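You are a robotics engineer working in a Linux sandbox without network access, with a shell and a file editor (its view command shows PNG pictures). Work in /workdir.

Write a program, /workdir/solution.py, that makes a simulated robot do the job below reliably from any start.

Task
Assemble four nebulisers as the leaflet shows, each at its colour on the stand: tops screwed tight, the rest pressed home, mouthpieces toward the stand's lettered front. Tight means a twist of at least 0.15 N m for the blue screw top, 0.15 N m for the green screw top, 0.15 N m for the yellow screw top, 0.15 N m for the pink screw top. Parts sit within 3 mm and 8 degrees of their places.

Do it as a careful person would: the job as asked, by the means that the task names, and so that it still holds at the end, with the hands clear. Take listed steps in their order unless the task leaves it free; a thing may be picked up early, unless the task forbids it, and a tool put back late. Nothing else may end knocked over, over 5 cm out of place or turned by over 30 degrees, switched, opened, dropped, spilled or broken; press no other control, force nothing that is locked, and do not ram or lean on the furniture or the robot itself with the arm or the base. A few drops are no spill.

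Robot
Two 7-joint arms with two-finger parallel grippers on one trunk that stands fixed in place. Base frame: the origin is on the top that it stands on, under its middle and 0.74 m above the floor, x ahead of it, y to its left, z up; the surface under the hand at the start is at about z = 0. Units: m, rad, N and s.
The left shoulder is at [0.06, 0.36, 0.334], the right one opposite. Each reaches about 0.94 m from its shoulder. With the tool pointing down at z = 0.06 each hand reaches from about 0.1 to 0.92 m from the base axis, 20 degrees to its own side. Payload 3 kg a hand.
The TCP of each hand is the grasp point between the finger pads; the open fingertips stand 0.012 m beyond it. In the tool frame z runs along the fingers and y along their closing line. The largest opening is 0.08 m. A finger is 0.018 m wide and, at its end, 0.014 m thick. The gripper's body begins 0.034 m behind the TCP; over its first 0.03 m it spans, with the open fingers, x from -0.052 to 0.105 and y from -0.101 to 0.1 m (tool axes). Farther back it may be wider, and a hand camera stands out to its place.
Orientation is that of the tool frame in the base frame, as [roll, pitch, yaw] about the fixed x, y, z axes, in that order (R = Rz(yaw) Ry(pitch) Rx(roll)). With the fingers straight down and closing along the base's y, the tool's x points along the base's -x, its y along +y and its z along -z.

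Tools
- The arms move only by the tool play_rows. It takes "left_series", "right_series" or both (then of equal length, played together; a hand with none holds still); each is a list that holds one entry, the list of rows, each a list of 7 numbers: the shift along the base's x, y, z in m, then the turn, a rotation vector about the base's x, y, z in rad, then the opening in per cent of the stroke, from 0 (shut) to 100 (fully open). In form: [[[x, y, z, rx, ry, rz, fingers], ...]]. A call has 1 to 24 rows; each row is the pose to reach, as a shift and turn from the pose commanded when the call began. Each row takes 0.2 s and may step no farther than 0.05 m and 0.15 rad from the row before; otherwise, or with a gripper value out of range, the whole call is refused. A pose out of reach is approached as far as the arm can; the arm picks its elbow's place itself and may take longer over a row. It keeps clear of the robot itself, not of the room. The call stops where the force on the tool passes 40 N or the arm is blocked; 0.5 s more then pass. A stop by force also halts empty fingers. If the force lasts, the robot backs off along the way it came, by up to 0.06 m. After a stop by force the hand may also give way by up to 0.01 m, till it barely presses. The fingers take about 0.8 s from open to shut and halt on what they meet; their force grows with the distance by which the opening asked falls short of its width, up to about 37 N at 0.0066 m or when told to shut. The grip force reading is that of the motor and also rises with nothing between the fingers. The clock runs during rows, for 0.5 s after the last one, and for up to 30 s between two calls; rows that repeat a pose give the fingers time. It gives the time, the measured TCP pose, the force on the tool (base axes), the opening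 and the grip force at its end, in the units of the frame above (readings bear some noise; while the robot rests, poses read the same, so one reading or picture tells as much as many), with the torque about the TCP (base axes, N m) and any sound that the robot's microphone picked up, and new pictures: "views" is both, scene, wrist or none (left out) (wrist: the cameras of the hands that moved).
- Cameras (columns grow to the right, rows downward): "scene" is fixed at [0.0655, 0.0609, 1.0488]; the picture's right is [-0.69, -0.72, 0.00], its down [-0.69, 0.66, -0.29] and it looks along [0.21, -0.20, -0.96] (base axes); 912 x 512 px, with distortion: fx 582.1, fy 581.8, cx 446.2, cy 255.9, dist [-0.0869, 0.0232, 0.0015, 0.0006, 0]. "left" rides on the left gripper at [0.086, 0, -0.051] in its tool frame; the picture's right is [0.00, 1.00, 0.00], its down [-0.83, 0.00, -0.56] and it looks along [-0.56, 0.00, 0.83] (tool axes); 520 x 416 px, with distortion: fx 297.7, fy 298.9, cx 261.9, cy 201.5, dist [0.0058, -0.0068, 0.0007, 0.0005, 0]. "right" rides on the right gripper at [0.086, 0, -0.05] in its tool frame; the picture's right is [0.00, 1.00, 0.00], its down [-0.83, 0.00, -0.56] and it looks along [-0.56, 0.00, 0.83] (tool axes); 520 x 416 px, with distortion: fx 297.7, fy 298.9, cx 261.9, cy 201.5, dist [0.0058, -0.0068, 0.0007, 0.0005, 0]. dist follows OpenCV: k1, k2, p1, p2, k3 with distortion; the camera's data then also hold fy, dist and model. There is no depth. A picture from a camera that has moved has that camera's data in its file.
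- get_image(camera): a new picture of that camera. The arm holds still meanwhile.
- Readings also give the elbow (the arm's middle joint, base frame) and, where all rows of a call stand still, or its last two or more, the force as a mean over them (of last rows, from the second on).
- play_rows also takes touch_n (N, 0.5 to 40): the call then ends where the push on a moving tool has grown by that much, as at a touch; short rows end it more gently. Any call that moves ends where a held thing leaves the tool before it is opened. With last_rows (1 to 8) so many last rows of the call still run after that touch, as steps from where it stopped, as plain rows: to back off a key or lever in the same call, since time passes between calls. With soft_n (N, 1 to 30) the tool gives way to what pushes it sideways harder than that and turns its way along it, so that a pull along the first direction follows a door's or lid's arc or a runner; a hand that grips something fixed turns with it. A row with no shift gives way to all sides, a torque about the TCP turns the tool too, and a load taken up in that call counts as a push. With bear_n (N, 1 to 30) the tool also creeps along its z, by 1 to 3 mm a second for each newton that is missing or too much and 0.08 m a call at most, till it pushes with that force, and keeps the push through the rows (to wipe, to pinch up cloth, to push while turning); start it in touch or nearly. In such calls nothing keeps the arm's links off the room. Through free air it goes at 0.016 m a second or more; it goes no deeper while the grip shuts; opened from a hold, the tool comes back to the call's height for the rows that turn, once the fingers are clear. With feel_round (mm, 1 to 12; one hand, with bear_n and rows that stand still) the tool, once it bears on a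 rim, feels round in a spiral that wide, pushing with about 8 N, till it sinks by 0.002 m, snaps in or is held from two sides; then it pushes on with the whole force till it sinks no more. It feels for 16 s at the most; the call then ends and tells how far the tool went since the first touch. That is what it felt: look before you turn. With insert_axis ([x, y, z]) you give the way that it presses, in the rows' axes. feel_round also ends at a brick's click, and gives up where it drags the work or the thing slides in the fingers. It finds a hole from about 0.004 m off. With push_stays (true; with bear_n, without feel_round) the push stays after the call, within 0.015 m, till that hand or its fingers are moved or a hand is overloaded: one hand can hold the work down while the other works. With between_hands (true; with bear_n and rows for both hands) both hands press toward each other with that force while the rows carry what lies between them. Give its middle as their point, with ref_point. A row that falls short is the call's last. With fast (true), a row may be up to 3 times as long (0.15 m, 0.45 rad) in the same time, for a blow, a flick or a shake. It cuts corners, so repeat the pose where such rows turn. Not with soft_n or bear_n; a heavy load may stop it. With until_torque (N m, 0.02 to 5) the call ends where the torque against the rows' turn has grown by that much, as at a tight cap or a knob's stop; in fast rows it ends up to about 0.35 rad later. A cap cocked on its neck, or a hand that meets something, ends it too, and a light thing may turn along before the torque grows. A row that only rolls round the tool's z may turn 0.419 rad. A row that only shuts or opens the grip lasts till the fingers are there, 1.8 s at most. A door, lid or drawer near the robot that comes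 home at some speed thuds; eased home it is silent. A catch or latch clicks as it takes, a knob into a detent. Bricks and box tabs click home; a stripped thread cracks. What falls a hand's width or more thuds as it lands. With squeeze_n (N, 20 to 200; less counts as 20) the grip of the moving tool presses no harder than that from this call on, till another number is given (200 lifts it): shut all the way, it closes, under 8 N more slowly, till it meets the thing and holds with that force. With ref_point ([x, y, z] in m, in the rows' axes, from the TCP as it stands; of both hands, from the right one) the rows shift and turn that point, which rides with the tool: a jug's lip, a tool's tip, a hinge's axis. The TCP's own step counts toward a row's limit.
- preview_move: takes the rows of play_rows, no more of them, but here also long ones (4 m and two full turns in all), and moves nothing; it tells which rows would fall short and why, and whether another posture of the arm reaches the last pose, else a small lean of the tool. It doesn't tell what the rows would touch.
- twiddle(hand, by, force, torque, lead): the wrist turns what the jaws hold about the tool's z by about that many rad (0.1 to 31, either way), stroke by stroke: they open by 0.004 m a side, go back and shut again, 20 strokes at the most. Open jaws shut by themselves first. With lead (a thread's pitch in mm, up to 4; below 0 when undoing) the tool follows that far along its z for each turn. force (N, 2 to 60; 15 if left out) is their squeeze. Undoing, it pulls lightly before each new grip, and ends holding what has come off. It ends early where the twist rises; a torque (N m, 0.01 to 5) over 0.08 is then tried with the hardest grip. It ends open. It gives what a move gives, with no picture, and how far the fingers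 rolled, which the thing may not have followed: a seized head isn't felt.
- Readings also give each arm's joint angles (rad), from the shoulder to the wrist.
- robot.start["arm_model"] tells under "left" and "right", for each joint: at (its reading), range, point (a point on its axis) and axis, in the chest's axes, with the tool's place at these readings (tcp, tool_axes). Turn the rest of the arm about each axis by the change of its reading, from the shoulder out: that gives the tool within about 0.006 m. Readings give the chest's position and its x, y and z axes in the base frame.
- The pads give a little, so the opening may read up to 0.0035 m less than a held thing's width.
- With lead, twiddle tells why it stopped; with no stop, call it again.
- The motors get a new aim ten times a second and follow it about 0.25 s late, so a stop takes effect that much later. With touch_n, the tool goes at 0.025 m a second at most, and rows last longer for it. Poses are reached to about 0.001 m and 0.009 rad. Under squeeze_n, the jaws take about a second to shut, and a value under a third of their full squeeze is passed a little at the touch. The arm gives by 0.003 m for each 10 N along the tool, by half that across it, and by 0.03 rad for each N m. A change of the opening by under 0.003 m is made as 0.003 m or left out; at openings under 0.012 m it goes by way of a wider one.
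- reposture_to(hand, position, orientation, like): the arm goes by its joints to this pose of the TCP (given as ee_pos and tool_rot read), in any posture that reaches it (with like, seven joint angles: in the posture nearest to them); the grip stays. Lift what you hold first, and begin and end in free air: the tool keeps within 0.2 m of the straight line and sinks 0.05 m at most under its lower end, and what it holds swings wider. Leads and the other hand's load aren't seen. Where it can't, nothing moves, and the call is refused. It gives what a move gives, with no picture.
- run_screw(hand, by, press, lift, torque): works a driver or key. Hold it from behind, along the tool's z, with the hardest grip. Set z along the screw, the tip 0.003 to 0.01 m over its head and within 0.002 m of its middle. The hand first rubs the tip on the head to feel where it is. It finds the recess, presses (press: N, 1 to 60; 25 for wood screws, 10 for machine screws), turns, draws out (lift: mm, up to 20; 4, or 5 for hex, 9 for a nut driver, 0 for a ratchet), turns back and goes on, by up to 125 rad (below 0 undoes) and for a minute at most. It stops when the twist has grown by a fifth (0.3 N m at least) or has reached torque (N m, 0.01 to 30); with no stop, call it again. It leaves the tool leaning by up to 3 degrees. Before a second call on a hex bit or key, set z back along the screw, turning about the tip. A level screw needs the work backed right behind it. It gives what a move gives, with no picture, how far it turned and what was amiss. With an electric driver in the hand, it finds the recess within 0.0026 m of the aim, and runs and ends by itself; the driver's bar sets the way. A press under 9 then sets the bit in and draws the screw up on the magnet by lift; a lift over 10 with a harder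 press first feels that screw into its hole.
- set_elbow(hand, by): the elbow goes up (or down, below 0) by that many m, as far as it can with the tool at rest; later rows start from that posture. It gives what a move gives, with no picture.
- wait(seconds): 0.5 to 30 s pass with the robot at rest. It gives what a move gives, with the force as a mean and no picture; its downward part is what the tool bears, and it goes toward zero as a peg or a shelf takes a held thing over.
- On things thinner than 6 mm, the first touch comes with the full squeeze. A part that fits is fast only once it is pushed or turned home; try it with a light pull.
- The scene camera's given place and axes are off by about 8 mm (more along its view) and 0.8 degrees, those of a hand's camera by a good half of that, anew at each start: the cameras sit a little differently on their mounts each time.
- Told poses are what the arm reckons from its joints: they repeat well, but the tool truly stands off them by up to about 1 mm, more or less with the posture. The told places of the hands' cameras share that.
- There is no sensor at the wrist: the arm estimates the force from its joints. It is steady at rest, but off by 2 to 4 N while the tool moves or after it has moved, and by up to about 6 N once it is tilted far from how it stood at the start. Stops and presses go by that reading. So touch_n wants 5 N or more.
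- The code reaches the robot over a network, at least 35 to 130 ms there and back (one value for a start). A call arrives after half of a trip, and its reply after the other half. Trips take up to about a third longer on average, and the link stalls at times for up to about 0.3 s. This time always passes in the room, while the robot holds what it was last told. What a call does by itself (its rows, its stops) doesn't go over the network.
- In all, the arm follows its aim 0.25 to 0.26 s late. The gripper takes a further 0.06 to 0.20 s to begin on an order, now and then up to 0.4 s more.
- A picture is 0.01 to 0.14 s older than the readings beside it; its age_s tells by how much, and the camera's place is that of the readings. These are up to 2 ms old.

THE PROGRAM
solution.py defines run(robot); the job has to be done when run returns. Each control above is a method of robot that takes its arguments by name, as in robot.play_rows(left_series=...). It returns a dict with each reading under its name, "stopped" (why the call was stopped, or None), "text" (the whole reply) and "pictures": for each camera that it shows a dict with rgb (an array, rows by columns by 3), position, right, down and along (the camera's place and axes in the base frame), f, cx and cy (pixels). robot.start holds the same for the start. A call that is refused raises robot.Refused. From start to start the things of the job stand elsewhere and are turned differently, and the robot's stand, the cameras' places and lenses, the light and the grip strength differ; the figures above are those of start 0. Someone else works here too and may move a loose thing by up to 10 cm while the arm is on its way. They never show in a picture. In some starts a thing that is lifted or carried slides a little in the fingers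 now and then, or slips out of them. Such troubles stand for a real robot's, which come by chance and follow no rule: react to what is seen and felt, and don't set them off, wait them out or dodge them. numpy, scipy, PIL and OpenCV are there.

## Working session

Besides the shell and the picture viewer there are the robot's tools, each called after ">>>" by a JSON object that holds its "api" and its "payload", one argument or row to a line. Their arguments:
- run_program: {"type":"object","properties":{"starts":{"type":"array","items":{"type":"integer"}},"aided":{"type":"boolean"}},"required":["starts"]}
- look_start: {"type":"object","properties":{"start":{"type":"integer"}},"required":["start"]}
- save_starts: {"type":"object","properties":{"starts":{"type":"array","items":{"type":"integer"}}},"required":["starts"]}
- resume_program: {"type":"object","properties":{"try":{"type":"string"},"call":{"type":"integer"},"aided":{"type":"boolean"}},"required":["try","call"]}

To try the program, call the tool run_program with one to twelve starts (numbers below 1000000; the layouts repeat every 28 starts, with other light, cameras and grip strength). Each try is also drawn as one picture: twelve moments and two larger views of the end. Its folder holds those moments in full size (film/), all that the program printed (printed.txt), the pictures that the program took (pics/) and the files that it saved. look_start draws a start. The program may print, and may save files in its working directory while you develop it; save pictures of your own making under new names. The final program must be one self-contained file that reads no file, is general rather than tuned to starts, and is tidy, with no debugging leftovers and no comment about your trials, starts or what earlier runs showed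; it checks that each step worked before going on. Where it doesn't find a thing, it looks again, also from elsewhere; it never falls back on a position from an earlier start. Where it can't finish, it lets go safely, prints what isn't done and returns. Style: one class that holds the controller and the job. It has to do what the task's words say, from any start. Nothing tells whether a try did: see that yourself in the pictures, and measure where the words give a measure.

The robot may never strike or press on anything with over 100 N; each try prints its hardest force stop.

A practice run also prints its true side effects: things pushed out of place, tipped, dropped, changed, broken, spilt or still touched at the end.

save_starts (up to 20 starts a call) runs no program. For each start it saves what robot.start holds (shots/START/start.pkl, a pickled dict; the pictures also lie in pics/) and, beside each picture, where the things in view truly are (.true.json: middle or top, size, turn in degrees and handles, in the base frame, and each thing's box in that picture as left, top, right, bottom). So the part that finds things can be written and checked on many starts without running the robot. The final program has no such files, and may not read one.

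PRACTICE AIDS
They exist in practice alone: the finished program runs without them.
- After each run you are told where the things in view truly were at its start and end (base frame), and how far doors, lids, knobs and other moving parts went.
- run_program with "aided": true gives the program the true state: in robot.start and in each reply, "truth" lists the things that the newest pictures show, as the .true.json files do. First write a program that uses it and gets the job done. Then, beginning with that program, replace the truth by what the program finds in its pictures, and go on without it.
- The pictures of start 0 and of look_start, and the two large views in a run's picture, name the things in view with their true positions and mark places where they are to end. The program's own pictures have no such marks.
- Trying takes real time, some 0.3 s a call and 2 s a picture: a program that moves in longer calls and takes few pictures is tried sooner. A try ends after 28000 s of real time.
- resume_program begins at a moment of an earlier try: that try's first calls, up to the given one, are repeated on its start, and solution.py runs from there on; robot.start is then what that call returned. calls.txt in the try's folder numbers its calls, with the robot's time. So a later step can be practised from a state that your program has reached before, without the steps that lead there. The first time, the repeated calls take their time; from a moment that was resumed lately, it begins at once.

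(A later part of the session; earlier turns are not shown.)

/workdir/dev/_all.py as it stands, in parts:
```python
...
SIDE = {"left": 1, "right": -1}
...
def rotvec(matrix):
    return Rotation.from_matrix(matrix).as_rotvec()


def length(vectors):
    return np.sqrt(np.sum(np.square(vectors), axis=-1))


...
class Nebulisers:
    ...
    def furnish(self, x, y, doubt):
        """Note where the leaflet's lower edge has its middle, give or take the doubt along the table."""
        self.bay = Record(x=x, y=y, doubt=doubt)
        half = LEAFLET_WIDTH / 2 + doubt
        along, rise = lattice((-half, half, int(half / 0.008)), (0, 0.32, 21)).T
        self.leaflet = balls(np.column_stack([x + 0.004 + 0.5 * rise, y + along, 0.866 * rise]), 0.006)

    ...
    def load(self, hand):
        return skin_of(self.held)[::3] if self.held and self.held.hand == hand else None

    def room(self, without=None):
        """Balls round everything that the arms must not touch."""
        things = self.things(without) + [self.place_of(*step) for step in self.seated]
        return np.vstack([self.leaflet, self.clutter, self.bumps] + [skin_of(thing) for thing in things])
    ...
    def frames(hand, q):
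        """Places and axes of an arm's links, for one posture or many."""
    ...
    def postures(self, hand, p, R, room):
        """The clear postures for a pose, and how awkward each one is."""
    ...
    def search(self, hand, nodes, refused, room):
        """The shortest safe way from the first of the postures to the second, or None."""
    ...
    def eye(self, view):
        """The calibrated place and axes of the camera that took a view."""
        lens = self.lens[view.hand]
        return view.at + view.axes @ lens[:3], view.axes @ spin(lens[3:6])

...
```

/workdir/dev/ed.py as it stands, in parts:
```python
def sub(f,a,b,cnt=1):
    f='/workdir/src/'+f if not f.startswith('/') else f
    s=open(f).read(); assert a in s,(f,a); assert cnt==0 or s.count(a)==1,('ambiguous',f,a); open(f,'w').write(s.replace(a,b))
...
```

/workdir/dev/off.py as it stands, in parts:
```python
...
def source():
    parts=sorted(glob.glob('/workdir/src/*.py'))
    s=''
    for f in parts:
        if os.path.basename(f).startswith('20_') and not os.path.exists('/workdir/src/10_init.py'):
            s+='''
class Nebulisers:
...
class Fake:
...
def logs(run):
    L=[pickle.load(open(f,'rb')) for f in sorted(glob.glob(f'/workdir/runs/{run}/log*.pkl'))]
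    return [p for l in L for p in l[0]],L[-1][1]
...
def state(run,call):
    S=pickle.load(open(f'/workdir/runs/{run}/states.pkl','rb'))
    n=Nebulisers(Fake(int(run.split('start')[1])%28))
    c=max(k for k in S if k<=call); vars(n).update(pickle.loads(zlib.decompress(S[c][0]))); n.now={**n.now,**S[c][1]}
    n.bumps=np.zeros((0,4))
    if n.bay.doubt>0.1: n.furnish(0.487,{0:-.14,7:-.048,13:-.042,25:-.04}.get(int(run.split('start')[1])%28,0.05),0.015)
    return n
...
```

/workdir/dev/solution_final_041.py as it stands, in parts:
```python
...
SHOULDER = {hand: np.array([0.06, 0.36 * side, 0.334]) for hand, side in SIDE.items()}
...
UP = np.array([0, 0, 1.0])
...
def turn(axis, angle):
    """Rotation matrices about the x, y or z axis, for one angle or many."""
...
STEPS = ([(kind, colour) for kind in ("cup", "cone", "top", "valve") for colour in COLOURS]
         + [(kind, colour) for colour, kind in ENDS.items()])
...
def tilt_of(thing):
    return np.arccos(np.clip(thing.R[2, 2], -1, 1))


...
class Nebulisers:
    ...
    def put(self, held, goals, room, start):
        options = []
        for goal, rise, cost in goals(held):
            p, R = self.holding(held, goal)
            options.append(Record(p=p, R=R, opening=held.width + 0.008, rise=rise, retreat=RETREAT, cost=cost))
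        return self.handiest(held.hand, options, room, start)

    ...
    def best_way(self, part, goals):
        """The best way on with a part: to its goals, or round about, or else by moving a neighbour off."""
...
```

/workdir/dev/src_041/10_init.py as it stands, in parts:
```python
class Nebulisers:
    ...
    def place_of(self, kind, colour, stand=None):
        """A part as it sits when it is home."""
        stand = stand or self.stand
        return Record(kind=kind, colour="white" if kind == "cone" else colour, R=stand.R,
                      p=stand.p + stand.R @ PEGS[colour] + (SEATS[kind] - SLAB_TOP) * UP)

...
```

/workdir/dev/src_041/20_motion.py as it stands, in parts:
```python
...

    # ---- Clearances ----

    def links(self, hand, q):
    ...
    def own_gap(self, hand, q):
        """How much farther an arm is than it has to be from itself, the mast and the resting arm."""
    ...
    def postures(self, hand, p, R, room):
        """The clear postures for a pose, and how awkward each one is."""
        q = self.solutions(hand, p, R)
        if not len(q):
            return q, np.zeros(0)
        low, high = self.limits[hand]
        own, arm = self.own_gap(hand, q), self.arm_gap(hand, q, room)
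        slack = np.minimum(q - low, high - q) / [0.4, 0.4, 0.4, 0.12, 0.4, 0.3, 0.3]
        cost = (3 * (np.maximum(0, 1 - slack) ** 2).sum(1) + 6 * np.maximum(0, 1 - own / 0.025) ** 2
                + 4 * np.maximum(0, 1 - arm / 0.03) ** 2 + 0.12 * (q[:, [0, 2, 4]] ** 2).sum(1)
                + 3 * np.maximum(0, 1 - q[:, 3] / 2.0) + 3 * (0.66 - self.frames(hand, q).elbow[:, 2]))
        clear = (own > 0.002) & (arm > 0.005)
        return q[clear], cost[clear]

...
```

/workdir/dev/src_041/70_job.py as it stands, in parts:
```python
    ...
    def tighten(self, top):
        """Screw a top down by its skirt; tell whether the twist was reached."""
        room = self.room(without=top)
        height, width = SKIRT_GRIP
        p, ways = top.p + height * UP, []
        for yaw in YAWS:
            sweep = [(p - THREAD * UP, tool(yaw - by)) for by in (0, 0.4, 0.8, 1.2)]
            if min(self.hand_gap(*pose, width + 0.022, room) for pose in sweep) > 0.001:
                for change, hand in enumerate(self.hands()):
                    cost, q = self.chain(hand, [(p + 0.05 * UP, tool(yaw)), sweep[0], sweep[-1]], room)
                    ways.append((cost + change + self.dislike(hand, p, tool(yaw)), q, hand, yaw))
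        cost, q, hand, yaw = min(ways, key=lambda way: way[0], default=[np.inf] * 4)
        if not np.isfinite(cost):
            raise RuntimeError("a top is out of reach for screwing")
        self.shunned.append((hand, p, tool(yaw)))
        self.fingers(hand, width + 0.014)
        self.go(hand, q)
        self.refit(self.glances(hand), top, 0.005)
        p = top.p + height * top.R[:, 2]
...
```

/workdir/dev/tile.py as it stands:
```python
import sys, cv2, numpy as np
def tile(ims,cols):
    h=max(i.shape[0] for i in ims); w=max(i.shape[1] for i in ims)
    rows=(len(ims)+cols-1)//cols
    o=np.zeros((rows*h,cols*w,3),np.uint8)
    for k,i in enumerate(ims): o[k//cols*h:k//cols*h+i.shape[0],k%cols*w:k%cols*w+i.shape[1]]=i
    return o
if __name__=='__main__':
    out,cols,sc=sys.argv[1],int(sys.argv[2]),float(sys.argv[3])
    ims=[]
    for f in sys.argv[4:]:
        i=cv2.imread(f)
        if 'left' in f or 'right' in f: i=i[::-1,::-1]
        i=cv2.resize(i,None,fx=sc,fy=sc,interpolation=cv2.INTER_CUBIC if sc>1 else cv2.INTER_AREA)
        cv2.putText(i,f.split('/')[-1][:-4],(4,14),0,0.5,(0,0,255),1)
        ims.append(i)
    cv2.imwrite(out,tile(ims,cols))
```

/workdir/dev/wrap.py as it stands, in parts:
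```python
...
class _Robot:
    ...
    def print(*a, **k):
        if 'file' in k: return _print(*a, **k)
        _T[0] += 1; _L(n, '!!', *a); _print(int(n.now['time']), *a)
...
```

```bash
cd /workdir; cat > dev/jac.py <<'E'
exec(open('/workdir/dev/off.py').read())
np.set_printoptions(precision=3)
def jac(hand,q):
    q=np.array(q,float); f=Nebulisers.frames(hand,q); g=Nebulisers.frames(hand,q+1e-5*np.eye(7))
    return np.column_stack([(g.p-f.p),rotvec(g.R@f.R.T)]).T/1e-5
def sig(hand,q,L=0.3):
    J=jac(hand,q); J[3:]*=L
    return np.linalg.svd(J)
E
cat > /tmp/a.py <<'E'
exec(open('/workdir/dev/jac.py').read())
for q in ([0.068, 0.101, 0.754, 2.936, -0.475, 0.154, -0.545],[0.291, 0.089, 0.56, 2.941, -0.335, 0.14, 0.349],[0.335, 0.08, 0.524, 2.951, -0.326, 0.126, 0.356],[0.265, 0.056, 0.621, 2.995, -0.279, 0.112, 0.281],[0.26, 0.085, 0.59, 2.946, -0.35, 0.135, 0.08],[-0.215, -0.398, 0.002, 2.454, 0.0, 1.086, -0.215]):
    u,s,vt=sig('right',q); print(s,u[:,-1], 'force gain', np.linalg.svd(np.linalg.pinv(jac('right',q).T)[:3])[1])
rows=[]
for d in sorted(glob.glob('/workdir/runs/039_start*')):
    pics,_=logs(d.split('/')[-1])
    for c,tag,h,r in pics:
        q=r[h+'_joint angles']
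        rows.append((sig(h,q)[1][-1],np.linalg.svd(np.linalg.pinv(jac(h,q).T)[:3])[1][0],d[-7:],c,tag,h,np.array(q),np.array(r[h+'_ee_pos'])))
rows=[r for r in rows if r[4]!='stock']
print(len(rows),np.percentile([r[0] for r in rows],[0,1,5,10,25,50,75]),np.percentile([r[1] for r in rows],[25,50,75,90,95,99,100]))
for r in sorted(rows,key=lambda r:r[0])[:25]: print('%.4f %.1f'%r[:2],*r[2:])
E
python3 /tmp/a.py
```

```text
[0.834 0.713 0.357 0.177 0.16  0.021] [ 0.031  0.137 -0.842  0.006 -0.52  -0.032] force gain [39.97   3.754  3.524]
[0.864 0.716 0.314 0.183 0.158 0.024] [-0.015 -0.121  0.751  0.11   0.638  0.038] force gain [31.583  3.645  3.524]
[0.868 0.715 0.306 0.184 0.156 0.023] [-0.009 -0.114  0.734  0.113  0.659  0.04 ] force gain [32.927  3.648  3.555]
[0.856 0.704 0.309 0.178 0.154 0.017] [-0.045 -0.134  0.795  0.104  0.58   0.025] force gain [48.949  3.778  3.562]
[0.86  0.715 0.319 0.181 0.159 0.023] [-0.019 -0.125  0.769  0.089  0.619  0.038] force gain [34.739  3.658  3.541]
[0.848 0.732 0.368 0.26  0.196 0.16 ] [ 0.462 -0.099  0.407  0.164  0.765 -0.002] force gain [4.331 3.409 2.571]
1640 [0.011 0.033 0.053 0.063 0.076 0.098 0.12 ] [ 5.41   6.305  8.252 11.491 13.159 19.637 87.989]
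0.0111 88.0 start53 855 mask pink left [ 1.751 -0.082 -1.925  2.974 -0.494  0.161 -0.471] [0.367 0.368 0.072]
0.0160 54.3 start36 691 valve green left [ 2.487 -0.091 -2.363  2.972 -0.52   0.115 -0.414] [0.354 0.275 0.064]
0.0222 37.8 start39 634 valve green left [-0.387  0.115  0.723  2.93  -0.571  0.147 -0.414] [0.34  0.21  0.064]
0.0224 27.7 start31 339 cone yellow right [ 0.105  0.072 -0.339  2.979  0.251  0.101 -2.314] [ 0.353 -0.453  0.062]
0.0225 43.1 start40 532 top pink left [ 0.01  -0.072  1.367  2.751  0.173  0.415 -1.902] [ 0.149 -0.021  0.123]
0.0231 26.0 start35 426 cone yellow right [ 0.07   0.063 -0.311  2.979  0.244  0.106 -2.316] [ 0.354 -0.454  0.064]
0.0231 37.2 start47 155 cup green right [-0.534  0.124  0.777  2.922 -0.557  0.159 -0.778] [ 0.355 -0.234  0.065]
0.0231 36.9 start51 136 cup green right [-0.522  0.12   0.764  2.922 -0.574  0.161 -0.764] [ 0.355 -0.235  0.065]
0.0237 25.9 start31 310 cone green left [ 0.899  0.07  -0.351  2.969  0.222  0.108 -2.288] [0.337 0.215 0.064]
0.0241 39.9 start53 475 top green right [-0.279  0.063  1.26   2.714 -0.152  0.412 -2.128] [ 0.275 -0.017  0.122]
0.0246 35.0 start52 654 valve green left [-0.529  0.14   0.805  2.911 -0.661  0.171 -0.653] [0.348 0.219 0.064]
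0.0267 35.1 start51 133 cup green right [-0.759 -0.065  1.173  2.868  0.188  0.305 -1.339] [ 0.391 -0.235  0.102]
0.0273 34.2 start47 152 cup green right [-0.752 -0.066  1.166  2.869  0.202  0.305 -1.354] [ 0.39  -0.236  0.102]
0.0294 10.8 start53 148 cup green left [ 0.915  0.136  0.093  2.768 -0.194  0.042  0.18 ] [ 0.269 -0.005  0.096]
0.0314 6.5 start48 127 cup green right [ 0.412  0.07  -0.002  2.953  0.037  0.115 -0.681] [ 0.355 -0.234  0.065]
0.0317 9.4 start52 689 valve yellow right [ 0.3    0.086  0.11   2.939 -0.072  0.112 -0.572] [ 0.355 -0.224  0.064]
0.0323 7.9 start40 125 cup green right [ 0.312  0.066  0.079  2.95  -0.042  0.124 -0.614] [ 0.355 -0.234  0.066]
0.0336 6.4 start36 193 cup green right [ 0.403  0.066 -0.005  2.948 -0.04   0.129 -0.616] [ 0.355 -0.233  0.066]
0.0343 6.4 start54 707 valve yellow right [ 0.403  0.084  0.017  2.936 -0.033  0.124  0.452] [ 0.356 -0.226  0.064]
0.0344 8.5 start53 135 cup green left [ 0.935  0.113  0.087  2.735 -0.136  0.093  0.138] [ 0.277 -0.018  0.11 ]
0.0352 10.6 start35 807 valve green left [ 0.342  0.098  0.157  2.916 -0.117  0.131  0.611] [0.345 0.192 0.063]
0.0361 6.7 start55 127 cup green right [ 0.433  0.089  0.068  2.918 -0.01   0.131 -0.016] [ 0.351 -0.199  0.065]
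0.0366 19.7 start36 129 prepare right [-0.335 -0.648  2.279  2.901  1.175  0.033  0.833] [ 0.172 -0.078  0.051]
0.0372 25.5 start40 432 top green right [-0.276  0.131  1.178  2.667 -0.293  0.443 -2.321] [ 0.301 -0.02   0.122]
0.0374 6.1 start53 609 valve blue right [ 0.269  0.089 -0.009  2.918  0.016  0.138  0.243] [ 0.381 -0.276  0.065]
```

```bash
cd /workdir; ls -d runs/*/trace.txt | awk -F/ '{print substr($2,1,3)}' | uniq -c | tr '\n' ' '; grep -h twiddle runs/039_start53/trace.txt | head -3 | cut -c1-200; cat > /tmp/b.py <<'E'
exec(open('/workdir/dev/jac.py').read())
import re
out=[]
for d in sorted(glob.glob('/workdir/runs/0[23]*_start*')):
    if not os.path.exists(d+'/trace.txt') or not glob.glob(d+'/log0*.pkl'): continue
    try: pics,_=logs(d.split('/')[-1])
    except Exception as e: continue
    pics=[(c,h,r) for c,tag,h,r in pics]
    for l in open(d+'/trace.txt'):
        m=re.match(r"\s*(\d+)\s+[\d.]+\s+> (\w+) ([lr]) (\[[^]]*\]) \[([^]]*)\] F (\[[^]]*\]) w [\d.]+ q7 (\S+) (.*)",l)
        if not m: continue
        c=int(m[1]); h={'l':'left','r':'right'}[m[3]]; p=np.array(m[5].split(),float)/1000
        pre=[r for cc,hh,r in pics if cc<c and hh==h]
        if not pre: continue
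        r=pre[-1]
        out.append(dict(run=d.split('/')[-1],c=c,h=h,name=m[2],args=m[4],p=p,F=eval(m[6]),q7=float(m[7]),rest=m[8],q=np.array(r[h+'_joint angles']),p0=np.array(r[h+'_ee_pos'])))
pickle.dump(out,open('/tmp/contacts.pkl','wb')); print(len(out))
E
python3 /tmp/b.py
```

```text
      2 020       2 021       2 022       1 023       2 024       1 025       1 026       3 027       1 028       1 029       6 030       1 031       3 032      12 033      12 034      12 035       6 036      12 037       1 038      12 039      12 040  396  594.8    > twiddle l ['by', 'force'] [349.1 -33.7  64.5] F [-1.1, 0.1, -2.2] w 0.0672 q7 -0.29 {'fingers rolled': '0.995', 'strokes': '1'}
 398  604.5    > twiddle l ['by', 'force'] [349.1 -34.2  64. ] F [0.6, -0.5, 0.0] w 0.0672 q7 -0.28 {'fingers rolled': '0.995', 'strokes': '1'}
 400  614.1    > twiddle l ['by', 'force'] [349.2 -33.9  63.1] F [-1.2, 0.1, -1.7] w 0.0672 q7 -0.28 {'fingers rolled': '0.995', 'strokes': '1'}
2994
```

```bash
cd /workdir; cat > /tmp/c.py <<'E'
exec(open('/workdir/dev/jac.py').read())
import re
O=pickle.load(open('/tmp/contacts.pkl','rb'))
def gain(h,q):
    G=np.linalg.pinv(jac(h,q).T)[:3]; return np.linalg.svd(G)[1][0], length(G[2])
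for o in O: o['g'],o['gz']=gain(o['h'],o['q']); o['s']=sig(o['h'],o['q'])[1][-1]
print('force stops:')
for o in O:
    m=re.search(r'passed its limit at (\d+)',o['rest'])
    if m: print(o['run'],o['c'],o['name'],o['args'],o['p'],m[1],'g %.1f gz %.1f s %.3f'%(o['g'],o['gz'],o['s']), re.search(r'row \d+',o['rest']) and re.search(r'row \d+',o['rest'])[0], 'snap' in o['rest'])
P=[o for o in O if 'soft_n' in o['args']]
print('presses',len(P),np.percentile([o['g'] for o in P],[25,50,75,90,99,100]))
# twiddles
G={}
for o in O:
    if o['name']=='twiddle': G.setdefault((o['run'],tuple(o['q'])),[]).append(o)
rows=[]
for k,L in G.items():
    p=np.array([o['p'] for o in L]); rows.append((L[0]['g'],L[0]['s'],1000*np.ptp(p[:,:2],axis=0).max(),len(L),k[0],L[0]['c'],L[0]['h'],L[-1]['rest'][:70]))
print(len(rows),np.percentile([r[2] for r in rows],[50,90,99,100]))
for r in sorted(rows,key=lambda r:-r[0])[:10]: print('%.1f %.3f %.1f'%r[:3],*r[3:])
print()
for r in sorted(rows,key=lambda r:-r[2])[:10]: print('%.1f %.3f %.1f'%r[:3],*r[3:])
E
python3 /tmp/c.py
```

```text
force stops:
033_start34 622 play_rows ['bear_n', 'soft_n'] [ 0.168 -0.087  0.103] 46 g 12.0 gz 10.5 s 0.083 row 11 True
033_start36 924 play_rows ['bear_n', 'soft_n'] [ 0.263 -0.066  0.104] 50 g 5.7 gz 5.3 s 0.080 row 13 True
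033_start49 871 play_rows [] [0.264 0.391 0.038] 40 g 13.0 gz 12.0 s 0.076 row 1 False
033_start49 1026 play_rows ['bear_n', 'soft_n'] [0.301 0.079 0.104] 47 g 4.6 gz 3.7 s 0.107 row 11 True
035_start32 342 play_rows ['bear_n', 'soft_n'] [ 0.161 -0.001  0.103] 50 g 10.1 gz 8.3 s 0.067 row 8 True
035_start39 609 play_rows ['touch_n'] [ 0.343 -0.082  0.02 ] 40 g 5.1 gz 4.5 s 0.090 row 19 False
037_start31 139 play_rows ['bear_n', 'soft_n'] [ 0.245 -0.102  0.051] 43 g 16.1 gz 15.5 s 0.058 row 3 True
037_start34 605 play_rows ['bear_n', 'soft_n'] [ 0.169 -0.088  0.103] 50 g 12.0 gz 10.5 s 0.083 row 6 True
037_start43 362 play_rows ['bear_n', 'feel_round'] [0.175 0.026 0.091] 43 g 10.6 gz 8.8 s 0.066 row 4 False
037_start44 774 play_rows ['bear_n', 'soft_n'] [0.124 0.035 0.129] 44 g 9.7 gz 7.8 s 0.103 row 9 True
037_start46 356 play_rows ['touch_n'] [0.159 0.003 0.079] 40 g 8.2 gz 7.2 s 0.064 row 17 False
037_start49 142 play_rows ['bear_n', 'soft_n'] [0.327 0.151 0.05 ] 41 g 13.9 gz 13.3 s 0.067 row 3 True
039_start35 888 play_rows ['bear_n', 'soft_n'] [ 0.277 -0.163  0.104] 50 g 11.9 gz 10.4 s 0.084 row 3 True
039_start40 200 play_rows ['bear_n', 'soft_n'] [ 0.15  -0.024  0.053] 40 g 10.4 gz 9.4 s 0.091 row 3 True
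039_start40 595 play_rows ['bear_n', 'soft_n'] [ 0.3   -0.018  0.104] 44 g 7.0 gz 6.0 s 0.080 row 10 True
039_start53 172 play_rows ['bear_n', 'soft_n'] [0.202 0.002 0.051] 44 g 11.0 gz 10.5 s 0.080 row 3 True
presses 479 [ 5.232  6.211  9.061 11.927 17.042 29.822]
165 [ 1.2    1.7    4.168 10.2  ]
12.4 0.071 1.8 7 034_start30 600 right {'stopped': 'the twist at the wrist rose to the torque asked for', 'fi
11.1 0.075 1.6 7 037_start30 466 right {'stopped': 'the twist at the wrist rose to the torque asked for', 'fi
10.8 0.077 10.2 7 037_start37 682 left {'stopped': 'the twist at the wrist rose to the torque asked for', 'fi
10.3 0.064 1.6 7 034_start32 426 left {'stopped': 'the twist at the wrist rose to the torque asked for', 'fi
10.0 0.098 2.2 8 039_start31 491 right {'stopped': 'the twist at the wrist rose to the torque asked for', 'fi
9.6 0.076 1.2 7 039_start54 616 right {'stopped': 'the twist at the wrist rose to the torque asked for', 'fi
9.5 0.066 1.3 8 037_start46 556 left {'stopped': 'the twist at the wrist rose to the torque asked for', 'fi
9.3 0.103 1.8 7 035_start30 387 right {'stopped': 'the twist at the wrist rose to the torque asked for', 'fi
8.9 0.068 0.8 7 033_start42 427 left {'stopped': 'the twist at the wrist rose to the torque asked for', 'fi
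8.3 0.072 1.6 8 033_start29 634 left {'stopped': 'the twist at the wrist rose to the torque asked for', 'fi

10.8 0.077 10.2 7 037_start37 682 left {'stopped': 'the twist at the wrist rose to the torque asked for', 'fi
5.9 0.076 5.0 8 039_start53 576 left {'stopped': 'the twist at the wrist rose to the torque asked for', 'fi
6.7 0.078 3.7 7 037_start45 547 left {'stopped': 'the twist at the wrist rose to the torque asked for', 'fi
6.6 0.076 3.2 7 037_start44 422 left {'stopped': 'the twist at the wrist rose to the torque asked for', 'fi
5.2 0.101 2.7 8 039_start36 510 right {'stopped': 'the twist at the wrist rose to the torque asked for', 'fi
6.4 0.077 2.2 8 033_start39 572 left {'stopped': 'the twist at the wrist rose to the torque asked for', 'fi
5.8 0.095 2.2 8 033_start29 742 left {'stopped': 'the twist at the wrist rose to the torque asked for', 'fi
10.0 0.098 2.2 8 039_start31 491 right {'stopped': 'the twist at the wrist rose to the torque asked for', 'fi
4.8 0.088 2.1 8 039_start52 462 right {'stopped': 'the twist at the wrist rose to the torque asked for', 'fi
5.6 0.088 2.0 8 035_start38 1987 right {'stopped': 'the twist at the wrist rose to the torque asked for', 'fi
```

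```bash
cd /workdir; awk '$1>=672 && $1<=705' runs/037_start37/trace.txt | cut -c1-170; echo; awk '$1>=570 && $1<=595' runs/039_start53/trace.txt | cut -c1-170; cat > /tmp/d.py <<'E'
exec(open('/workdir/dev/jac.py').read())
O=pickle.load(open('/tmp/contacts.pkl','rb'))
for o in O:
    if (o['run'],o['c']) in (('037_start37',682),('039_start53',576),('037_start45',547),('037_start44',422)): print(o['run'],o['h'],o['q'],o['p0'])
n=Nebulisers(Fake(3)); n.furnish(0.487,-0.04,0.015)
def gain(h,q): return np.linalg.norm(np.linalg.pinv(jac(h,q).T)[:3])
R=Rotation.from_euler('xyz',[np.pi,0,-1.309]).as_matrix()
for h in SIDE:
  for z in (0.116,0.064):
    q,c=n.postures(h,np.array([.2436,-.0998,z]),R,n.room())
    print(h,z)
    for i in np.argsort(c)[:7]: print('  ',q[i],'%.2f'%c[i],'g %.1f'%gain(h,q[i]))
E
python3 /tmp/d.py
```

```text
 679 1135.5   refit off 0.6 pink top [170.3  52.1  54.6] tilt 0.4 yaw 6.6 sc 0.87/101
 682 1145.2    > twiddle l ['by', 'force'] [170.5  52.3  64.7] F [0.7, -1.3, 0.9] w 0.0665 q7 -1.91 {'fingers rolled': '0.995', 'strokes': '1'}
 684 1154.5    > twiddle l ['by', 'force'] [170.4  53.1  65.5] F [0.9, -0.7, 0.4] w 0.0661 q7 -1.92 {'fingers rolled': '0.995', 'strokes': '1'}
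 686 1163.8    > twiddle l ['by', 'force'] [169.3  54.1  63.9] F [1.2, -0.6, -0.6] w 0.0651 q7 -1.88 {'fingers rolled': '0.995', 'strokes': '1'}
 688 1173.1    > twiddle l ['by', 'force'] [169.   56.9  63.7] F [0.6, -0.5, 0.3] w 0.0661 q7 -1.88 {'fingers rolled': '0.995', 'strokes': '1'}
 691 1183.3    > twiddle l ['by', 'force'] [168.6  57.1  64.4] F [0.9, -0.4, 0.8] w 0.0665 q7 -1.89 {'fingers rolled': '0.995', 'strokes': '1'}
 695 1194.8    > twiddle l ['by', 'force'] [168.5  56.4  64.9] F [0.5, -1.2, 0.6] w 0.0661 q7 -1.90 {'fingers rolled': '0.995', 'strokes': '1'}
 700 1215.4    > twiddle l ['by', 'force'] [175.3  62.5  63.7] F [0.3, -0.9, 0.4] w 0.0658 q7 -1.08 {'stopped': 'the twist at the wrist rose to the torque asked for', 'fi
 701 1217.0   tighten True 
 702 1217.0   sight_stand False None stand [282.1  35.6  21.8] tilt 0.0 yaw 172.0 sc 0.91/1028
 702 1217.0    judge FAILED None stand [281.4  38.7  21.5] tilt 0.0 yaw 170.0 sc 0.18/387 truth [('nebuliser stand', [0.284, 0.042, 0.017], 0)]
 702 1217.0 !! pink top: the stand is not where it was

 570 1021.2   refit off 1.8 pink top [127.6  20.6  56.1] tilt 1.1 yaw -88.7 sc 0.85/126
 576 1034.1    > twiddle l ['by', 'force'] [127.8  19.7  66.2] F [-0.8, 0.4, -0.9] w 0.0648 q7 -1.78 {'fingers rolled': '0.995', 'strokes': '1'}
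 578 1043.5    > twiddle l ['by', 'force'] [127.8  19.6  65.8] F [0.1, 0.5, -1.9] w 0.0651 q7 -1.67 {'fingers rolled': '0.995', 'strokes': '1'}
 582 1054.7    > twiddle l ['by', 'force'] [128.5  20.4  66.3] F [0.2, 0.6, -1.9] w 0.0664 q7 -1.62 {'fingers rolled': '0.995', 'strokes': '1'}
 584 1064.3    > twiddle l ['by', 'force'] [127.4  20.4  65.9] F [-0.9, 0.7, -1.0] w 0.0664 q7 -1.56 {'fingers rolled': '0.995', 'strokes': '1'}
 586 1074.0    > twiddle l ['by', 'force'] [127.3  20.8  65.6] F [-1.3, 0.7, -1.2] w 0.0667 q7 -1.51 {'fingers rolled': '0.995', 'strokes': '1'}
 589 1084.5    > twiddle l ['by', 'force'] [127.3  21.   65. ] F [0.9, 0.0, -0.9] w 0.067 q7 -1.49 {'fingers rolled': '0.995', 'strokes': '1'}
 591 1106.0    > twiddle l ['by', 'force'] [126.8  24.6  66.9] F [-1.2, 0.0, -0.8] w 0.0675 q7 -1.18 {'fingers rolled': '0.995', 'strokes': '2'}
 593 1121.7    > twiddle l ['by', 'force'] [125.2  23.9  66.6] F [-0.6, 0.6, -0.7] w 0.067 q7 -0.89 {'stopped': 'the twist at the wrist rose to the torque asked for', 'fi
 594 1123.2   tighten True 
 595 1123.2   sight_stand True None stand [237.   -3.8  21.2] tilt 0.0 yaw 165.0 sc 0.87/375
 595 1123.2   judge pink top [128.1  25.8  52.4] tilt 0.6 yaw 165.0 sc 0.77/116 off [-0.2  0.4  1.2] truth-est [ -0.3  -0.8 -13.7] z [0.04, 0.078] yaw -109.0 tilt 0
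 595 1123.2 == valve blue
 595 1123.2   best_way way blue valve(0) right lean 0.00 cost 0.7+0.5 take [ 379.7 -274.7   29. ] put [345.7 -32.9 104.2] lean -0.00 tilt 0 seat 
037_start37 left [ 0.649 -0.3    0.791  3.032  0.586  0.384 -1.749] [0.152 0.082 0.116]
037_start44 left [ 1.23  -0.136  0.164  2.937  0.065  0.339 -0.763] [0.125 0.034 0.116]
037_start45 left [ 1.283 -0.176  0.093  2.986  0.056  0.33  -1.035] [0.126 0.05  0.116]
039_start53 left [ 1.304 -0.096  0.077  2.89   0.03   0.351 -1.   ] [0.128 0.019 0.116]
left 0.116
   [ 0.747  0.257  0.42   2.413 -0.216  0.503 -3.105] 0.21 g 7.3
   [ 0.599  0.279  0.56   2.409 -0.301  0.514 -3.045] 0.22 g 8.0
   [ 0.912  0.241  0.265  2.416 -0.132  0.496 -3.166] 0.22 g 6.6
   [ 0.469  0.307  0.682  2.404 -0.387  0.529 -2.985] 0.23 g 8.7
   [ 1.089  0.233  0.097  2.417 -0.047  0.492 -3.226] 0.26 g 6.2
   [ 0.355  0.342  0.789  2.397 -0.473  0.549 -2.925] 0.26 g 9.1
   [ 0.256  0.383  0.882  2.389 -0.561  0.574 -2.864] 0.30 g 9.4
left 0.064
   [ 0.851  0.39   0.299  2.393 -0.299  0.39  -3.045] 0.30 g 6.9
   [ 0.757  0.404  0.382  2.388 -0.384  0.402 -2.985] 0.30 g 7.2
   [ 0.945  0.38   0.215  2.397 -0.215  0.381 -3.105] 0.31 g 6.6
   [ 0.664  0.423  0.465  2.381 -0.469  0.419 -2.925] 0.31 g 7.6
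   [ 1.041  0.373  0.131  2.4   -0.131  0.375 -3.166] 0.32 g 6.3
   [ 0.572  0.446  0.547  2.373 -0.556  0.44  -2.864] 0.33 g 7.8
   [ 1.137  0.37   0.047  2.401 -0.047  0.372 -3.226] 0.34 g 6.2
right 0.116
   [-0.043 -0.347  1.22   2.93   0.797  0.463 -1.418] 0.35 g 15.2
   [ 0.025 -0.304  1.13   2.94   0.709  0.43  -1.358] 0.37 g 15.1
   [-0.101 -0.4    1.298  2.918  0.886  0.505 -1.478] 0.38 g 15.1
   [ 0.105 -0.27   1.029  2.949  0.621  0.403 -1.298] 0.43 g 14.6
   [-0.15  -0.466  1.365  2.906  0.976  0.56  -1.539] 0.45 g 14.6
   [ 0.196 -0.241  0.915  2.958  0.533  0.382 -1.237] 0.51 g 13.9
   [-0.191 -0.551  1.424  2.893  1.07   0.632 -1.599] 0.54 g 13.7
right 0.064
   [ 0.022  0.125  0.765  2.925 -0.601  0.153 -0.454] 0.19 g 38.1
   [ 0.125  0.11   0.685  2.933 -0.516  0.141 -0.514] 0.20 g 37.5
   [-0.073  0.142  0.838  2.916 -0.685  0.167 -0.394] 0.22 g 37.3
   [ 0.237  0.098  0.596  2.94  -0.431  0.132 -0.574] 0.24 g 35.3
   [ 0.36   0.089  0.496  2.946 -0.345  0.125 -0.635] 0.29 g 31.3
   [ 0.495  0.082  0.386  2.95  -0.26   0.12  -0.695] 0.34 g 25.8
   [ 0.641  0.076  0.265  2.953 -0.174  0.116 -0.755] 0.39 g 19.1
```

```bash
cd /workdir; ls src; grep -n "def postures" src/*; nproc; python3 - <<'E'
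exec(open('/workdir/dev/ed.py').read())
import glob,inspect
print(open('/workdir/dev/ed.py').read())
E
diff -r src dev/src_041 && echo same
```

```text
00_head.py
05_things.py
10_init.py
20_motion.py
30_fit.py
40_find.py
50_survey.py
60_ways.py
70_job.py
src/20_motion.py:108:    def postures(self, hand, p, R, room):
2
def sub(f,a,b,cnt=1):
    f='/workdir/src/'+f if not f.startswith('/') else f
    s=open(f).read(); assert a in s,(f,a); assert cnt==0 or s.count(a)==1,('ambiguous',f,a); open(f,'w').write(s.replace(a,b))
def between(f,a,b,new):
    f='/workdir/src/'+f
    s=open(f).read(); i=s.index(a); j=s.index(b,i+1) if b else len(s); open(f,'w').write(s[:i]+new+s[j:])

same
```

```bash
cd /workdir; cat > dev/cmp.py <<'E'
"""decisions on saved states; usage: cmp.py old|new out.pkl runs..."""
import sys,os
os.environ['OMP_NUM_THREADS']='1'; os.environ['OPENBLAS_NUM_THREADS']='1'
exec(open('/workdir/dev/jac.py').read())
if sys.argv[1]=='old': exec(open('/workdir/dev/solution_final_041.py').read())
def gain(h,q): return np.linalg.norm(np.linalg.pinv(jac(h,q).T)[:3])
def follow(n,h,q,p,R):
    q=q.copy(); worst=0
    for k in range(12,0,-1):
        f=n.frames(h,q); e=np.concatenate([p-f.p,rotvec(R@f.R.T)])/max(1,k-2)
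        q=q+np.linalg.pinv(jac(h,q))@e
    return q
class Stop(Exception): pass
out={}
for run in sys.argv[3:]:
    S=pickle.load(open(f'/workdir/runs/{run}/states.pkl','rb')); done=set()
    for c in sorted(S):
        n=state(run,c); n.shunned=[]
        if len(n.seated)>=20: continue
        kind,colour=STEPS[len(n.seated)]; place=n.place_of(kind,colour)
        ps=[p for p in n.parts if (p.kind,p.colour)==(kind,place.colour)]
        if not ps: continue
        part=min(ps,key=lambda p: length(p.p-place.p)+tilt_of(p))
        if length(part.p-place.p)<0.009:
            if kind=='top' and (kind,colour) not in n.fast:
                got=[]
                n.fingers=lambda *a:None
                def go(h,q): got.append((h,q)); raise Stop
                n.go=go
                try: n.tighten(part)
                except Stop: pass
                except RuntimeError as e: print(run,c,e); continue
                h,q=got[0]; f=n.frames(h,q); q1=follow(n,h,q,f.p-0.054*UP,f.R); q2=follow(n,h,q1,f.p-0.054*UP,turn('z',-1.0)@f.R)
                out[run,c]=dict(t='tighten',step=(kind,colour),h=h,g=max(gain(h,q1),gain(h,q2)),q4=max(q[3],q1[3],q2[3]),own=min(n.own_gap(h,q1),n.own_gap(h,q2)))
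            continue
        t=time.time(); w=n.best_way(part,partial(n.seat_goals,kind,colour))
        if not w: out[run,c]=dict(t='none',step=(kind,colour)); continue
        h=w.held.hand; qt=follow(n,h,w.take.q,w.take.p,w.take.R); qp=follow(n,h,w.put.q,w.put.p,w.put.R)
        out[run,c]=dict(t=w.goals.func.__name__[:4],step=(kind,colour),h=h,gt=gain(h,qt),gp=gain(h,qp),lean=w.held.lean,ct=w.take.cost,cp=w.put.cost,cpu=time.time()-t,q4=max(qt[3],qp[3]),own=min(n.own_gap(h,qt),n.own_gap(h,qp)))
    pickle.dump(out,open(sys.argv[2],'wb'))
E
python3 - <<'E'
exec(open('/workdir/dev/ed.py').read())
s=open('/workdir/src/10_init.py').read()
open('/workdir/src/10_init.py','w').write(s.rstrip('\n')+'\n\n')
sub('20_motion.py','''    # ---- Clearances ----
''','''    def touchiness(self, hand, q):
        """For each posture, by how much errors in the joints' torques are magnified in the force that is read."""
        f = self.frames(hand, q)
        root = SHOULDER[hand] + 0 * f.p
        joints = ((root, UP + 0 * f.p), (root, f.shoulder[..., 1]), (root, f.upper[..., 2]), (f.elbow, f.upper[..., 1]),
                  (f.wrist, f.fore[..., 2]), (f.wrist, f.fore[..., 1]), (f.p, f.R[..., 2]))
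        jacobian = np.stack([np.hstack([np.cross(axis, f.p - at), axis]) for at, axis in joints], 1)
        return np.linalg.norm(np.linalg.pinv(jacobian)[:, :3], axis=(1, 2))

    # ---- Clearances ----
''')
sub('20_motion.py','''3 * (0.66 - self.frames(hand, q).elbow[:, 2]))
''','''3 * (0.66 - self.frames(hand, q).elbow[:, 2])
                + 3 * np.log(np.maximum(1, self.touchiness(hand, q) / 7.5)) ** 2)
''')
sub('70_job.py','cost + change + self.dislike','cost + 0.25 * change + self.dislike')
E
R="039_start31 039_start35 039_start36 039_start40 039_start53 037_start37 037_start28 037_start34"
(python3 dev/cmp.py old /tmp/old.pkl $R > /tmp/old.log 2>&1 &) ; sleep 5; timeout 560 python3 dev/cmp.py new /tmp/new.pkl $R; cat /tmp/old.log
```

```text
Traceback (most recent call last):
  File "/workdir/dev/cmp.py", line 16, in <module>
    S=pickle.load(open(f'/workdir/runs/{run}/states.pkl','rb')); done=set()
                  ~~~~^^^^^^^^^^^^^^^^^^^^^^^^^^^^^^^^^^^^^^^^
FileNotFoundError: [Errno 2] No such file or directory: '/workdir/runs/037_start28/states.pkl'Traceback (most recent call last):
  File "/workdir/dev/cmp.py", line 16, in <module>
    S=pickle.load(open(f'/workdir/runs/{run}/states.pkl','rb')); done=set()
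                  ~~~~^^^^^^^^^^^^^^^^^^^^^^^^^^^^^^^^^^^^^^^^
FileNotFoundError: [Errno 2] No such file or directory: '/workdir/runs/037_start28/states.pkl'
```

```bash
cd /workdir; cat > dev/cmp2.py <<'E'
import pickle,numpy as np
np.set_printoptions(precision=2,suppress=True)
A,B=[pickle.load(open(f'/tmp/{x}.pkl','rb')) for x in('old','new')]
K=[k for k in A if k in B]
for name,X in(('old',A),('new',B)):
    T=[X[k] for k in K if X[k]['t']=='tighten']; W=[X[k] for k in K if X[k]['t']=='seat']
    pc=[50,75,90,97,100]
    print(name,len(T),len(W),'tight g',np.percentile([t['g'] for t in T],pc),'q4',np.percentile([t['q4'] for t in T],pc),'own',np.percentile([t['own']*1000 for t in T],[0,10,50]))
    print('    take',np.percentile([t['gt'] for t in W],pc),'put',np.percentile([t['gp'] for t in W],pc),'q4',np.percentile([t['q4'] for t in W],pc),'own',np.percentile([t['own']*1000 for t in W],[0,3,10,50]),'cpu',np.mean([t['cpu'] for t in W]))
f=lambda x:{k:(round(float(v),2) if isinstance(v,float) else v) for k,v in x.items() if k not in('cpu',)}
for k in K:
    a,b=A[k],B[k]
    if a['t']!=b['t'] or a.get('lean')!=b.get('lean') or max(b.get('g',0),b.get('gt',0),b.get('gp',0))>14 or b.get('own',1)<0.0: print(k,'\n  ',f(a),'\n  ',f(b))
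print('hand changes',sum(A[k].get('h')!=B[k].get('h') for k in K),'of',len(K))
E
python3 dev/cmp2.py
```

```text
old 24 128 tight g [ 7.9   8.93 11.61 13.96 16.64] q4 [2.69 2.83 2.92 2.96 2.98] own [ 12.61  26.79 110.57]
    take [ 8.06  9.13 12.1  13.2  16.79] put [ 8.03  9.9  12.53 16.27 21.14] q4 [2.82 2.89 2.95 2.97 2.98] own [ 8.09 19.16 23.68 60.14] cpu 1.4621419664472342
new 24 128 tight g [ 7.66  8.42 10.38 13.15 14.04] q4 [2.64 2.75 2.87 2.91 2.95] own [ 12.61  35.3  112.21]
    take [ 7.77  8.62  9.7  10.77 12.17] put [ 7.5   8.09  9.32 11.46 13.53] q4 [2.81 2.9  2.95 2.97 2.98] own [ 9.93 16.35 23.68 71.84] cpu 1.6999225094914436
('039_start31', 79) 
   {'t': 'seat', 'step': ('cup', 'blue'), 'h': 'left', 'gt': 12.12, 'gp': 8.39, 'lean': 0, 'ct': 2.39, 'cp': 1.48, 'q4': 2.84, 'own': 0.01} 
   {'t': 'seat', 'step': ('cup', 'blue'), 'h': 'left', 'gt': 9.61, 'gp': 6.57, 'lean': 0.2, 'ct': 2.31, 'cp': 0.56, 'q4': 2.9, 'own': 0.07}
('039_start31', 110) 
   {'t': 'seat', 'step': ('cup', 'green'), 'h': 'right', 'gt': 12.09, 'gp': 12.92, 'lean': 0, 'ct': 2.09, 'cp': 1.32, 'q4': 2.83, 'own': 0.03} 
   {'t': 'seat', 'step': ('cup', 'green'), 'h': 'right', 'gt': 10.0, 'gp': 9.43, 'lean': 0.2, 'ct': 2.37, 'cp': 0.77, 'q4': 2.89, 'own': 0.1}
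('039_start31', 813) 
   {'t': 'seat', 'step': ('mouthpiece', 'blue'), 'h': 'right', 'gt': 6.32, 'gp': 11.89, 'lean': 0.2, 'ct': 2.67, 'cp': 1.78, 'q4': 2.97, 'own': 0.05} 
   {'t': 'seat', 'step': ('mouthpiece', 'blue'), 'h': 'right', 'gt': 6.38, 'gp': 8.82, 'lean': -0.2, 'ct': 2.42, 'cp': 2.0, 'q4': 2.98, 'own': 0.07}
('039_start35', 708) 
   {'t': 'seat', 'step': ('top', 'pink'), 'h': 'left', 'gt': 7.55, 'gp': 6.76, 'lean': -0.2, 'ct': 4.18, 'cp': 0.78, 'q4': 2.05, 'own': 0.03} 
   {'t': 'seat', 'step': ('top', 'pink'), 'h': 'left', 'gt': 7.56, 'gp': 7.64, 'lean': 0.2, 'ct': 4.39, 'cp': 0.76, 'q4': 2.27, 'own': 0.03}
('039_start36', 89) 
   {'t': 'seat', 'step': ('cup', 'blue'), 'h': 'left', 'gt': 9.23, 'gp': 14.47, 'lean': 0, 'ct': 2.11, 'cp': 1.26, 'q4': 2.86, 'own': 0.06} 
   {'t': 'seat', 'step': ('cup', 'blue'), 'h': 'left', 'gt': 7.55, 'gp': 8.05, 'lean': 0.2, 'ct': 2.21, 'cp': 0.33, 'q4': 2.9, 'own': 0.1}
('039_start36', 116) 
   {'t': 'seat', 'step': ('cup', 'blue'), 'h': 'left', 'gt': 12.15, 'gp': 15.79, 'lean': 0, 'ct': 2.17, 'cp': 1.72, 'q4': 2.87, 'own': 0.07} 
   {'t': 'seat', 'step': ('cup', 'blue'), 'h': 'left', 'gt': 7.55, 'gp': 8.05, 'lean': 0.2, 'ct': 2.32, 'cp': 0.33, 'q4': 2.9, 'own': 0.1}
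('039_start36', 145) 
   {'t': 'seat', 'step': ('cup', 'blue'), 'h': 'left', 'gt': 9.23, 'gp': 14.47, 'lean': 0, 'ct': 2.11, 'cp': 1.26, 'q4': 2.86, 'own': 0.06} 
   {'t': 'seat', 'step': ('cup', 'blue'), 'h': 'left', 'gt': 7.55, 'gp': 8.05, 'lean': 0.2, 'ct': 2.21, 'cp': 0.33, 'q4': 2.9, 'own': 0.1}
('039_start36', 286) 
   {'t': 'seat', 'step': ('cone', 'blue'), 'h': 'left', 'gt': 13.94, 'gp': 14.94, 'lean': 0, 'ct': 2.62, 'cp': 1.45, 'q4': 2.91, 'own': 0.06} 
   {'t': 'seat', 'step': ('cone', 'blue'), 'h': 'left', 'gt': 9.44, 'gp': 11.19, 'lean': 0.2, 'ct': 2.5, 'cp': 1.4, 'q4': 2.92, 'own': 0.08}
('039_start36', 377) 
   {'t': 'seat', 'step': ('cone', 'pink'), 'h': 'right', 'gt': 13.24, 'gp': 12.0, 'lean': 0, 'ct': 2.18, 'cp': 1.42, 'q4': 2.85, 'own': 0.04} 
   {'t': 'seat', 'step': ('cone', 'pink'), 'h': 'right', 'gt': 9.57, 'gp': 9.9, 'lean': 0.2, 'ct': 2.2, 'cp': 1.73, 'q4': 2.89, 'own': 0.09}
('039_start40', 81) 
   {'t': 'seat', 'step': ('cup', 'blue'), 'h': 'left', 'gt': 12.54, 'gp': 7.56, 'lean': 0, 'ct': 2.78, 'cp': 1.44, 'q4': 2.87, 'own': 0.01} 
   {'t': 'seat', 'step': ('cup', 'blue'), 'h': 'left', 'gt': 8.71, 'gp': 6.12, 'lean': 0.2, 'ct': 2.8, 'cp': 0.78, 'q4': 2.94, 'own': 0.09}
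('039_start40', 168) 
   {'t': 'seat', 'step': ('cup', 'pink'), 'h': 'right', 'gt': 11.65, 'gp': 9.89, 'lean': 0.35, 'ct': 4.92, 'cp': 1.19, 'q4': 2.9, 'own': 0.02} 
   {'t': 'seat', 'step': ('cup', 'pink'), 'h': 'left', 'gt': 7.64, 'gp': 7.14, 'lean': -0.35, 'ct': 5.09, 'cp': 1.19, 'q4': 2.5, 'own': 0.02}
('039_start40', 671) 
   {'t': 'seat', 'step': ('mouthpiece', 'blue'), 'h': 'left', 'gt': 11.28, 'gp': 7.1, 'lean': 0.5, 'ct': 5.78, 'cp': 1.36, 'q4': 2.87, 'own': 0.02} 
   {'t': 'seat', 'step': ('mouthpiece', 'blue'), 'h': 'right', 'gt': 8.37, 'gp': 7.98, 'lean': -0.2, 'ct': 5.74, 'cp': 1.75, 'q4': 2.5, 'own': 0.04}
('039_start53', 111) 
   {'t': 'seat', 'step': ('cup', 'green'), 'h': 'left', 'gt': 7.64, 'gp': 8.01, 'lean': -0.2, 'ct': 4.14, 'cp': 1.06, 'q4': 2.7, 'own': 0.03} 
   {'t': 'seat', 'step': ('cup', 'green'), 'h': 'left', 'gt': 7.64, 'gp': 7.42, 'lean': 0.2, 'ct': 4.22, 'cp': 1.03, 'q4': 2.52, 'own': 0.03}
('039_start53', 535) 
   {'t': 'seat', 'step': ('top', 'pink'), 'h': 'left', 'gt': 7.31, 'gp': 9.95, 'lean': -0.35, 'ct': 5.33, 'cp': 1.34, 'q4': 2.65, 'own': 0.03} 
   {'t': 'seat', 'step': ('top', 'pink'), 'h': 'left', 'gt': 7.37, 'gp': 8.25, 'lean': -0.2, 'ct': 5.12, 'cp': 1.65, 'q4': 2.67, 'own': 0.02}
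('037_start37', 80) 
   {'t': 'seat', 'step': ('cup', 'blue'), 'h': 'left', 'gt': 15.28, 'gp': 8.07, 'lean': 0.2, 'ct': 3.22, 'cp': 0.78, 'q4': 2.94, 'own': 0.06} 
   {'t': 'seat', 'step': ('cup', 'blue'), 'h': 'left', 'gt': 11.11, 'gp': 6.83, 'lean': -0.2, 'ct': 3.66, 'cp': 0.7, 'q4': 2.95, 'own': 0.07}
('037_start37', 437) 
   {'t': 'seat', 'step': ('cone', 'pink'), 'h': 'right', 'gt': 13.19, 'gp': 11.16, 'lean': 0, 'ct': 2.12, 'cp': 1.74, 'q4': 2.85, 'own': 0.02} 
   {'t': 'seat', 'step': ('cone', 'pink'), 'h': 'right', 'gt': 9.51, 'gp': 8.21, 'lean': 0.2, 'ct': 2.15, 'cp': 1.67, 'q4': 2.89, 'own': 0.04}
('037_start37', 671) 
   {'t': 'tighten', 'step': ('top', 'pink'), 'h': 'left', 'g': 16.64, 'q4': 2.95, 'own': 0.03} 
   {'t': 'tighten', 'step': ('top', 'pink'), 'h': 'left', 'g': 14.04, 'q4': 2.95, 'own': 0.05}
hand changes 6 of 158
```

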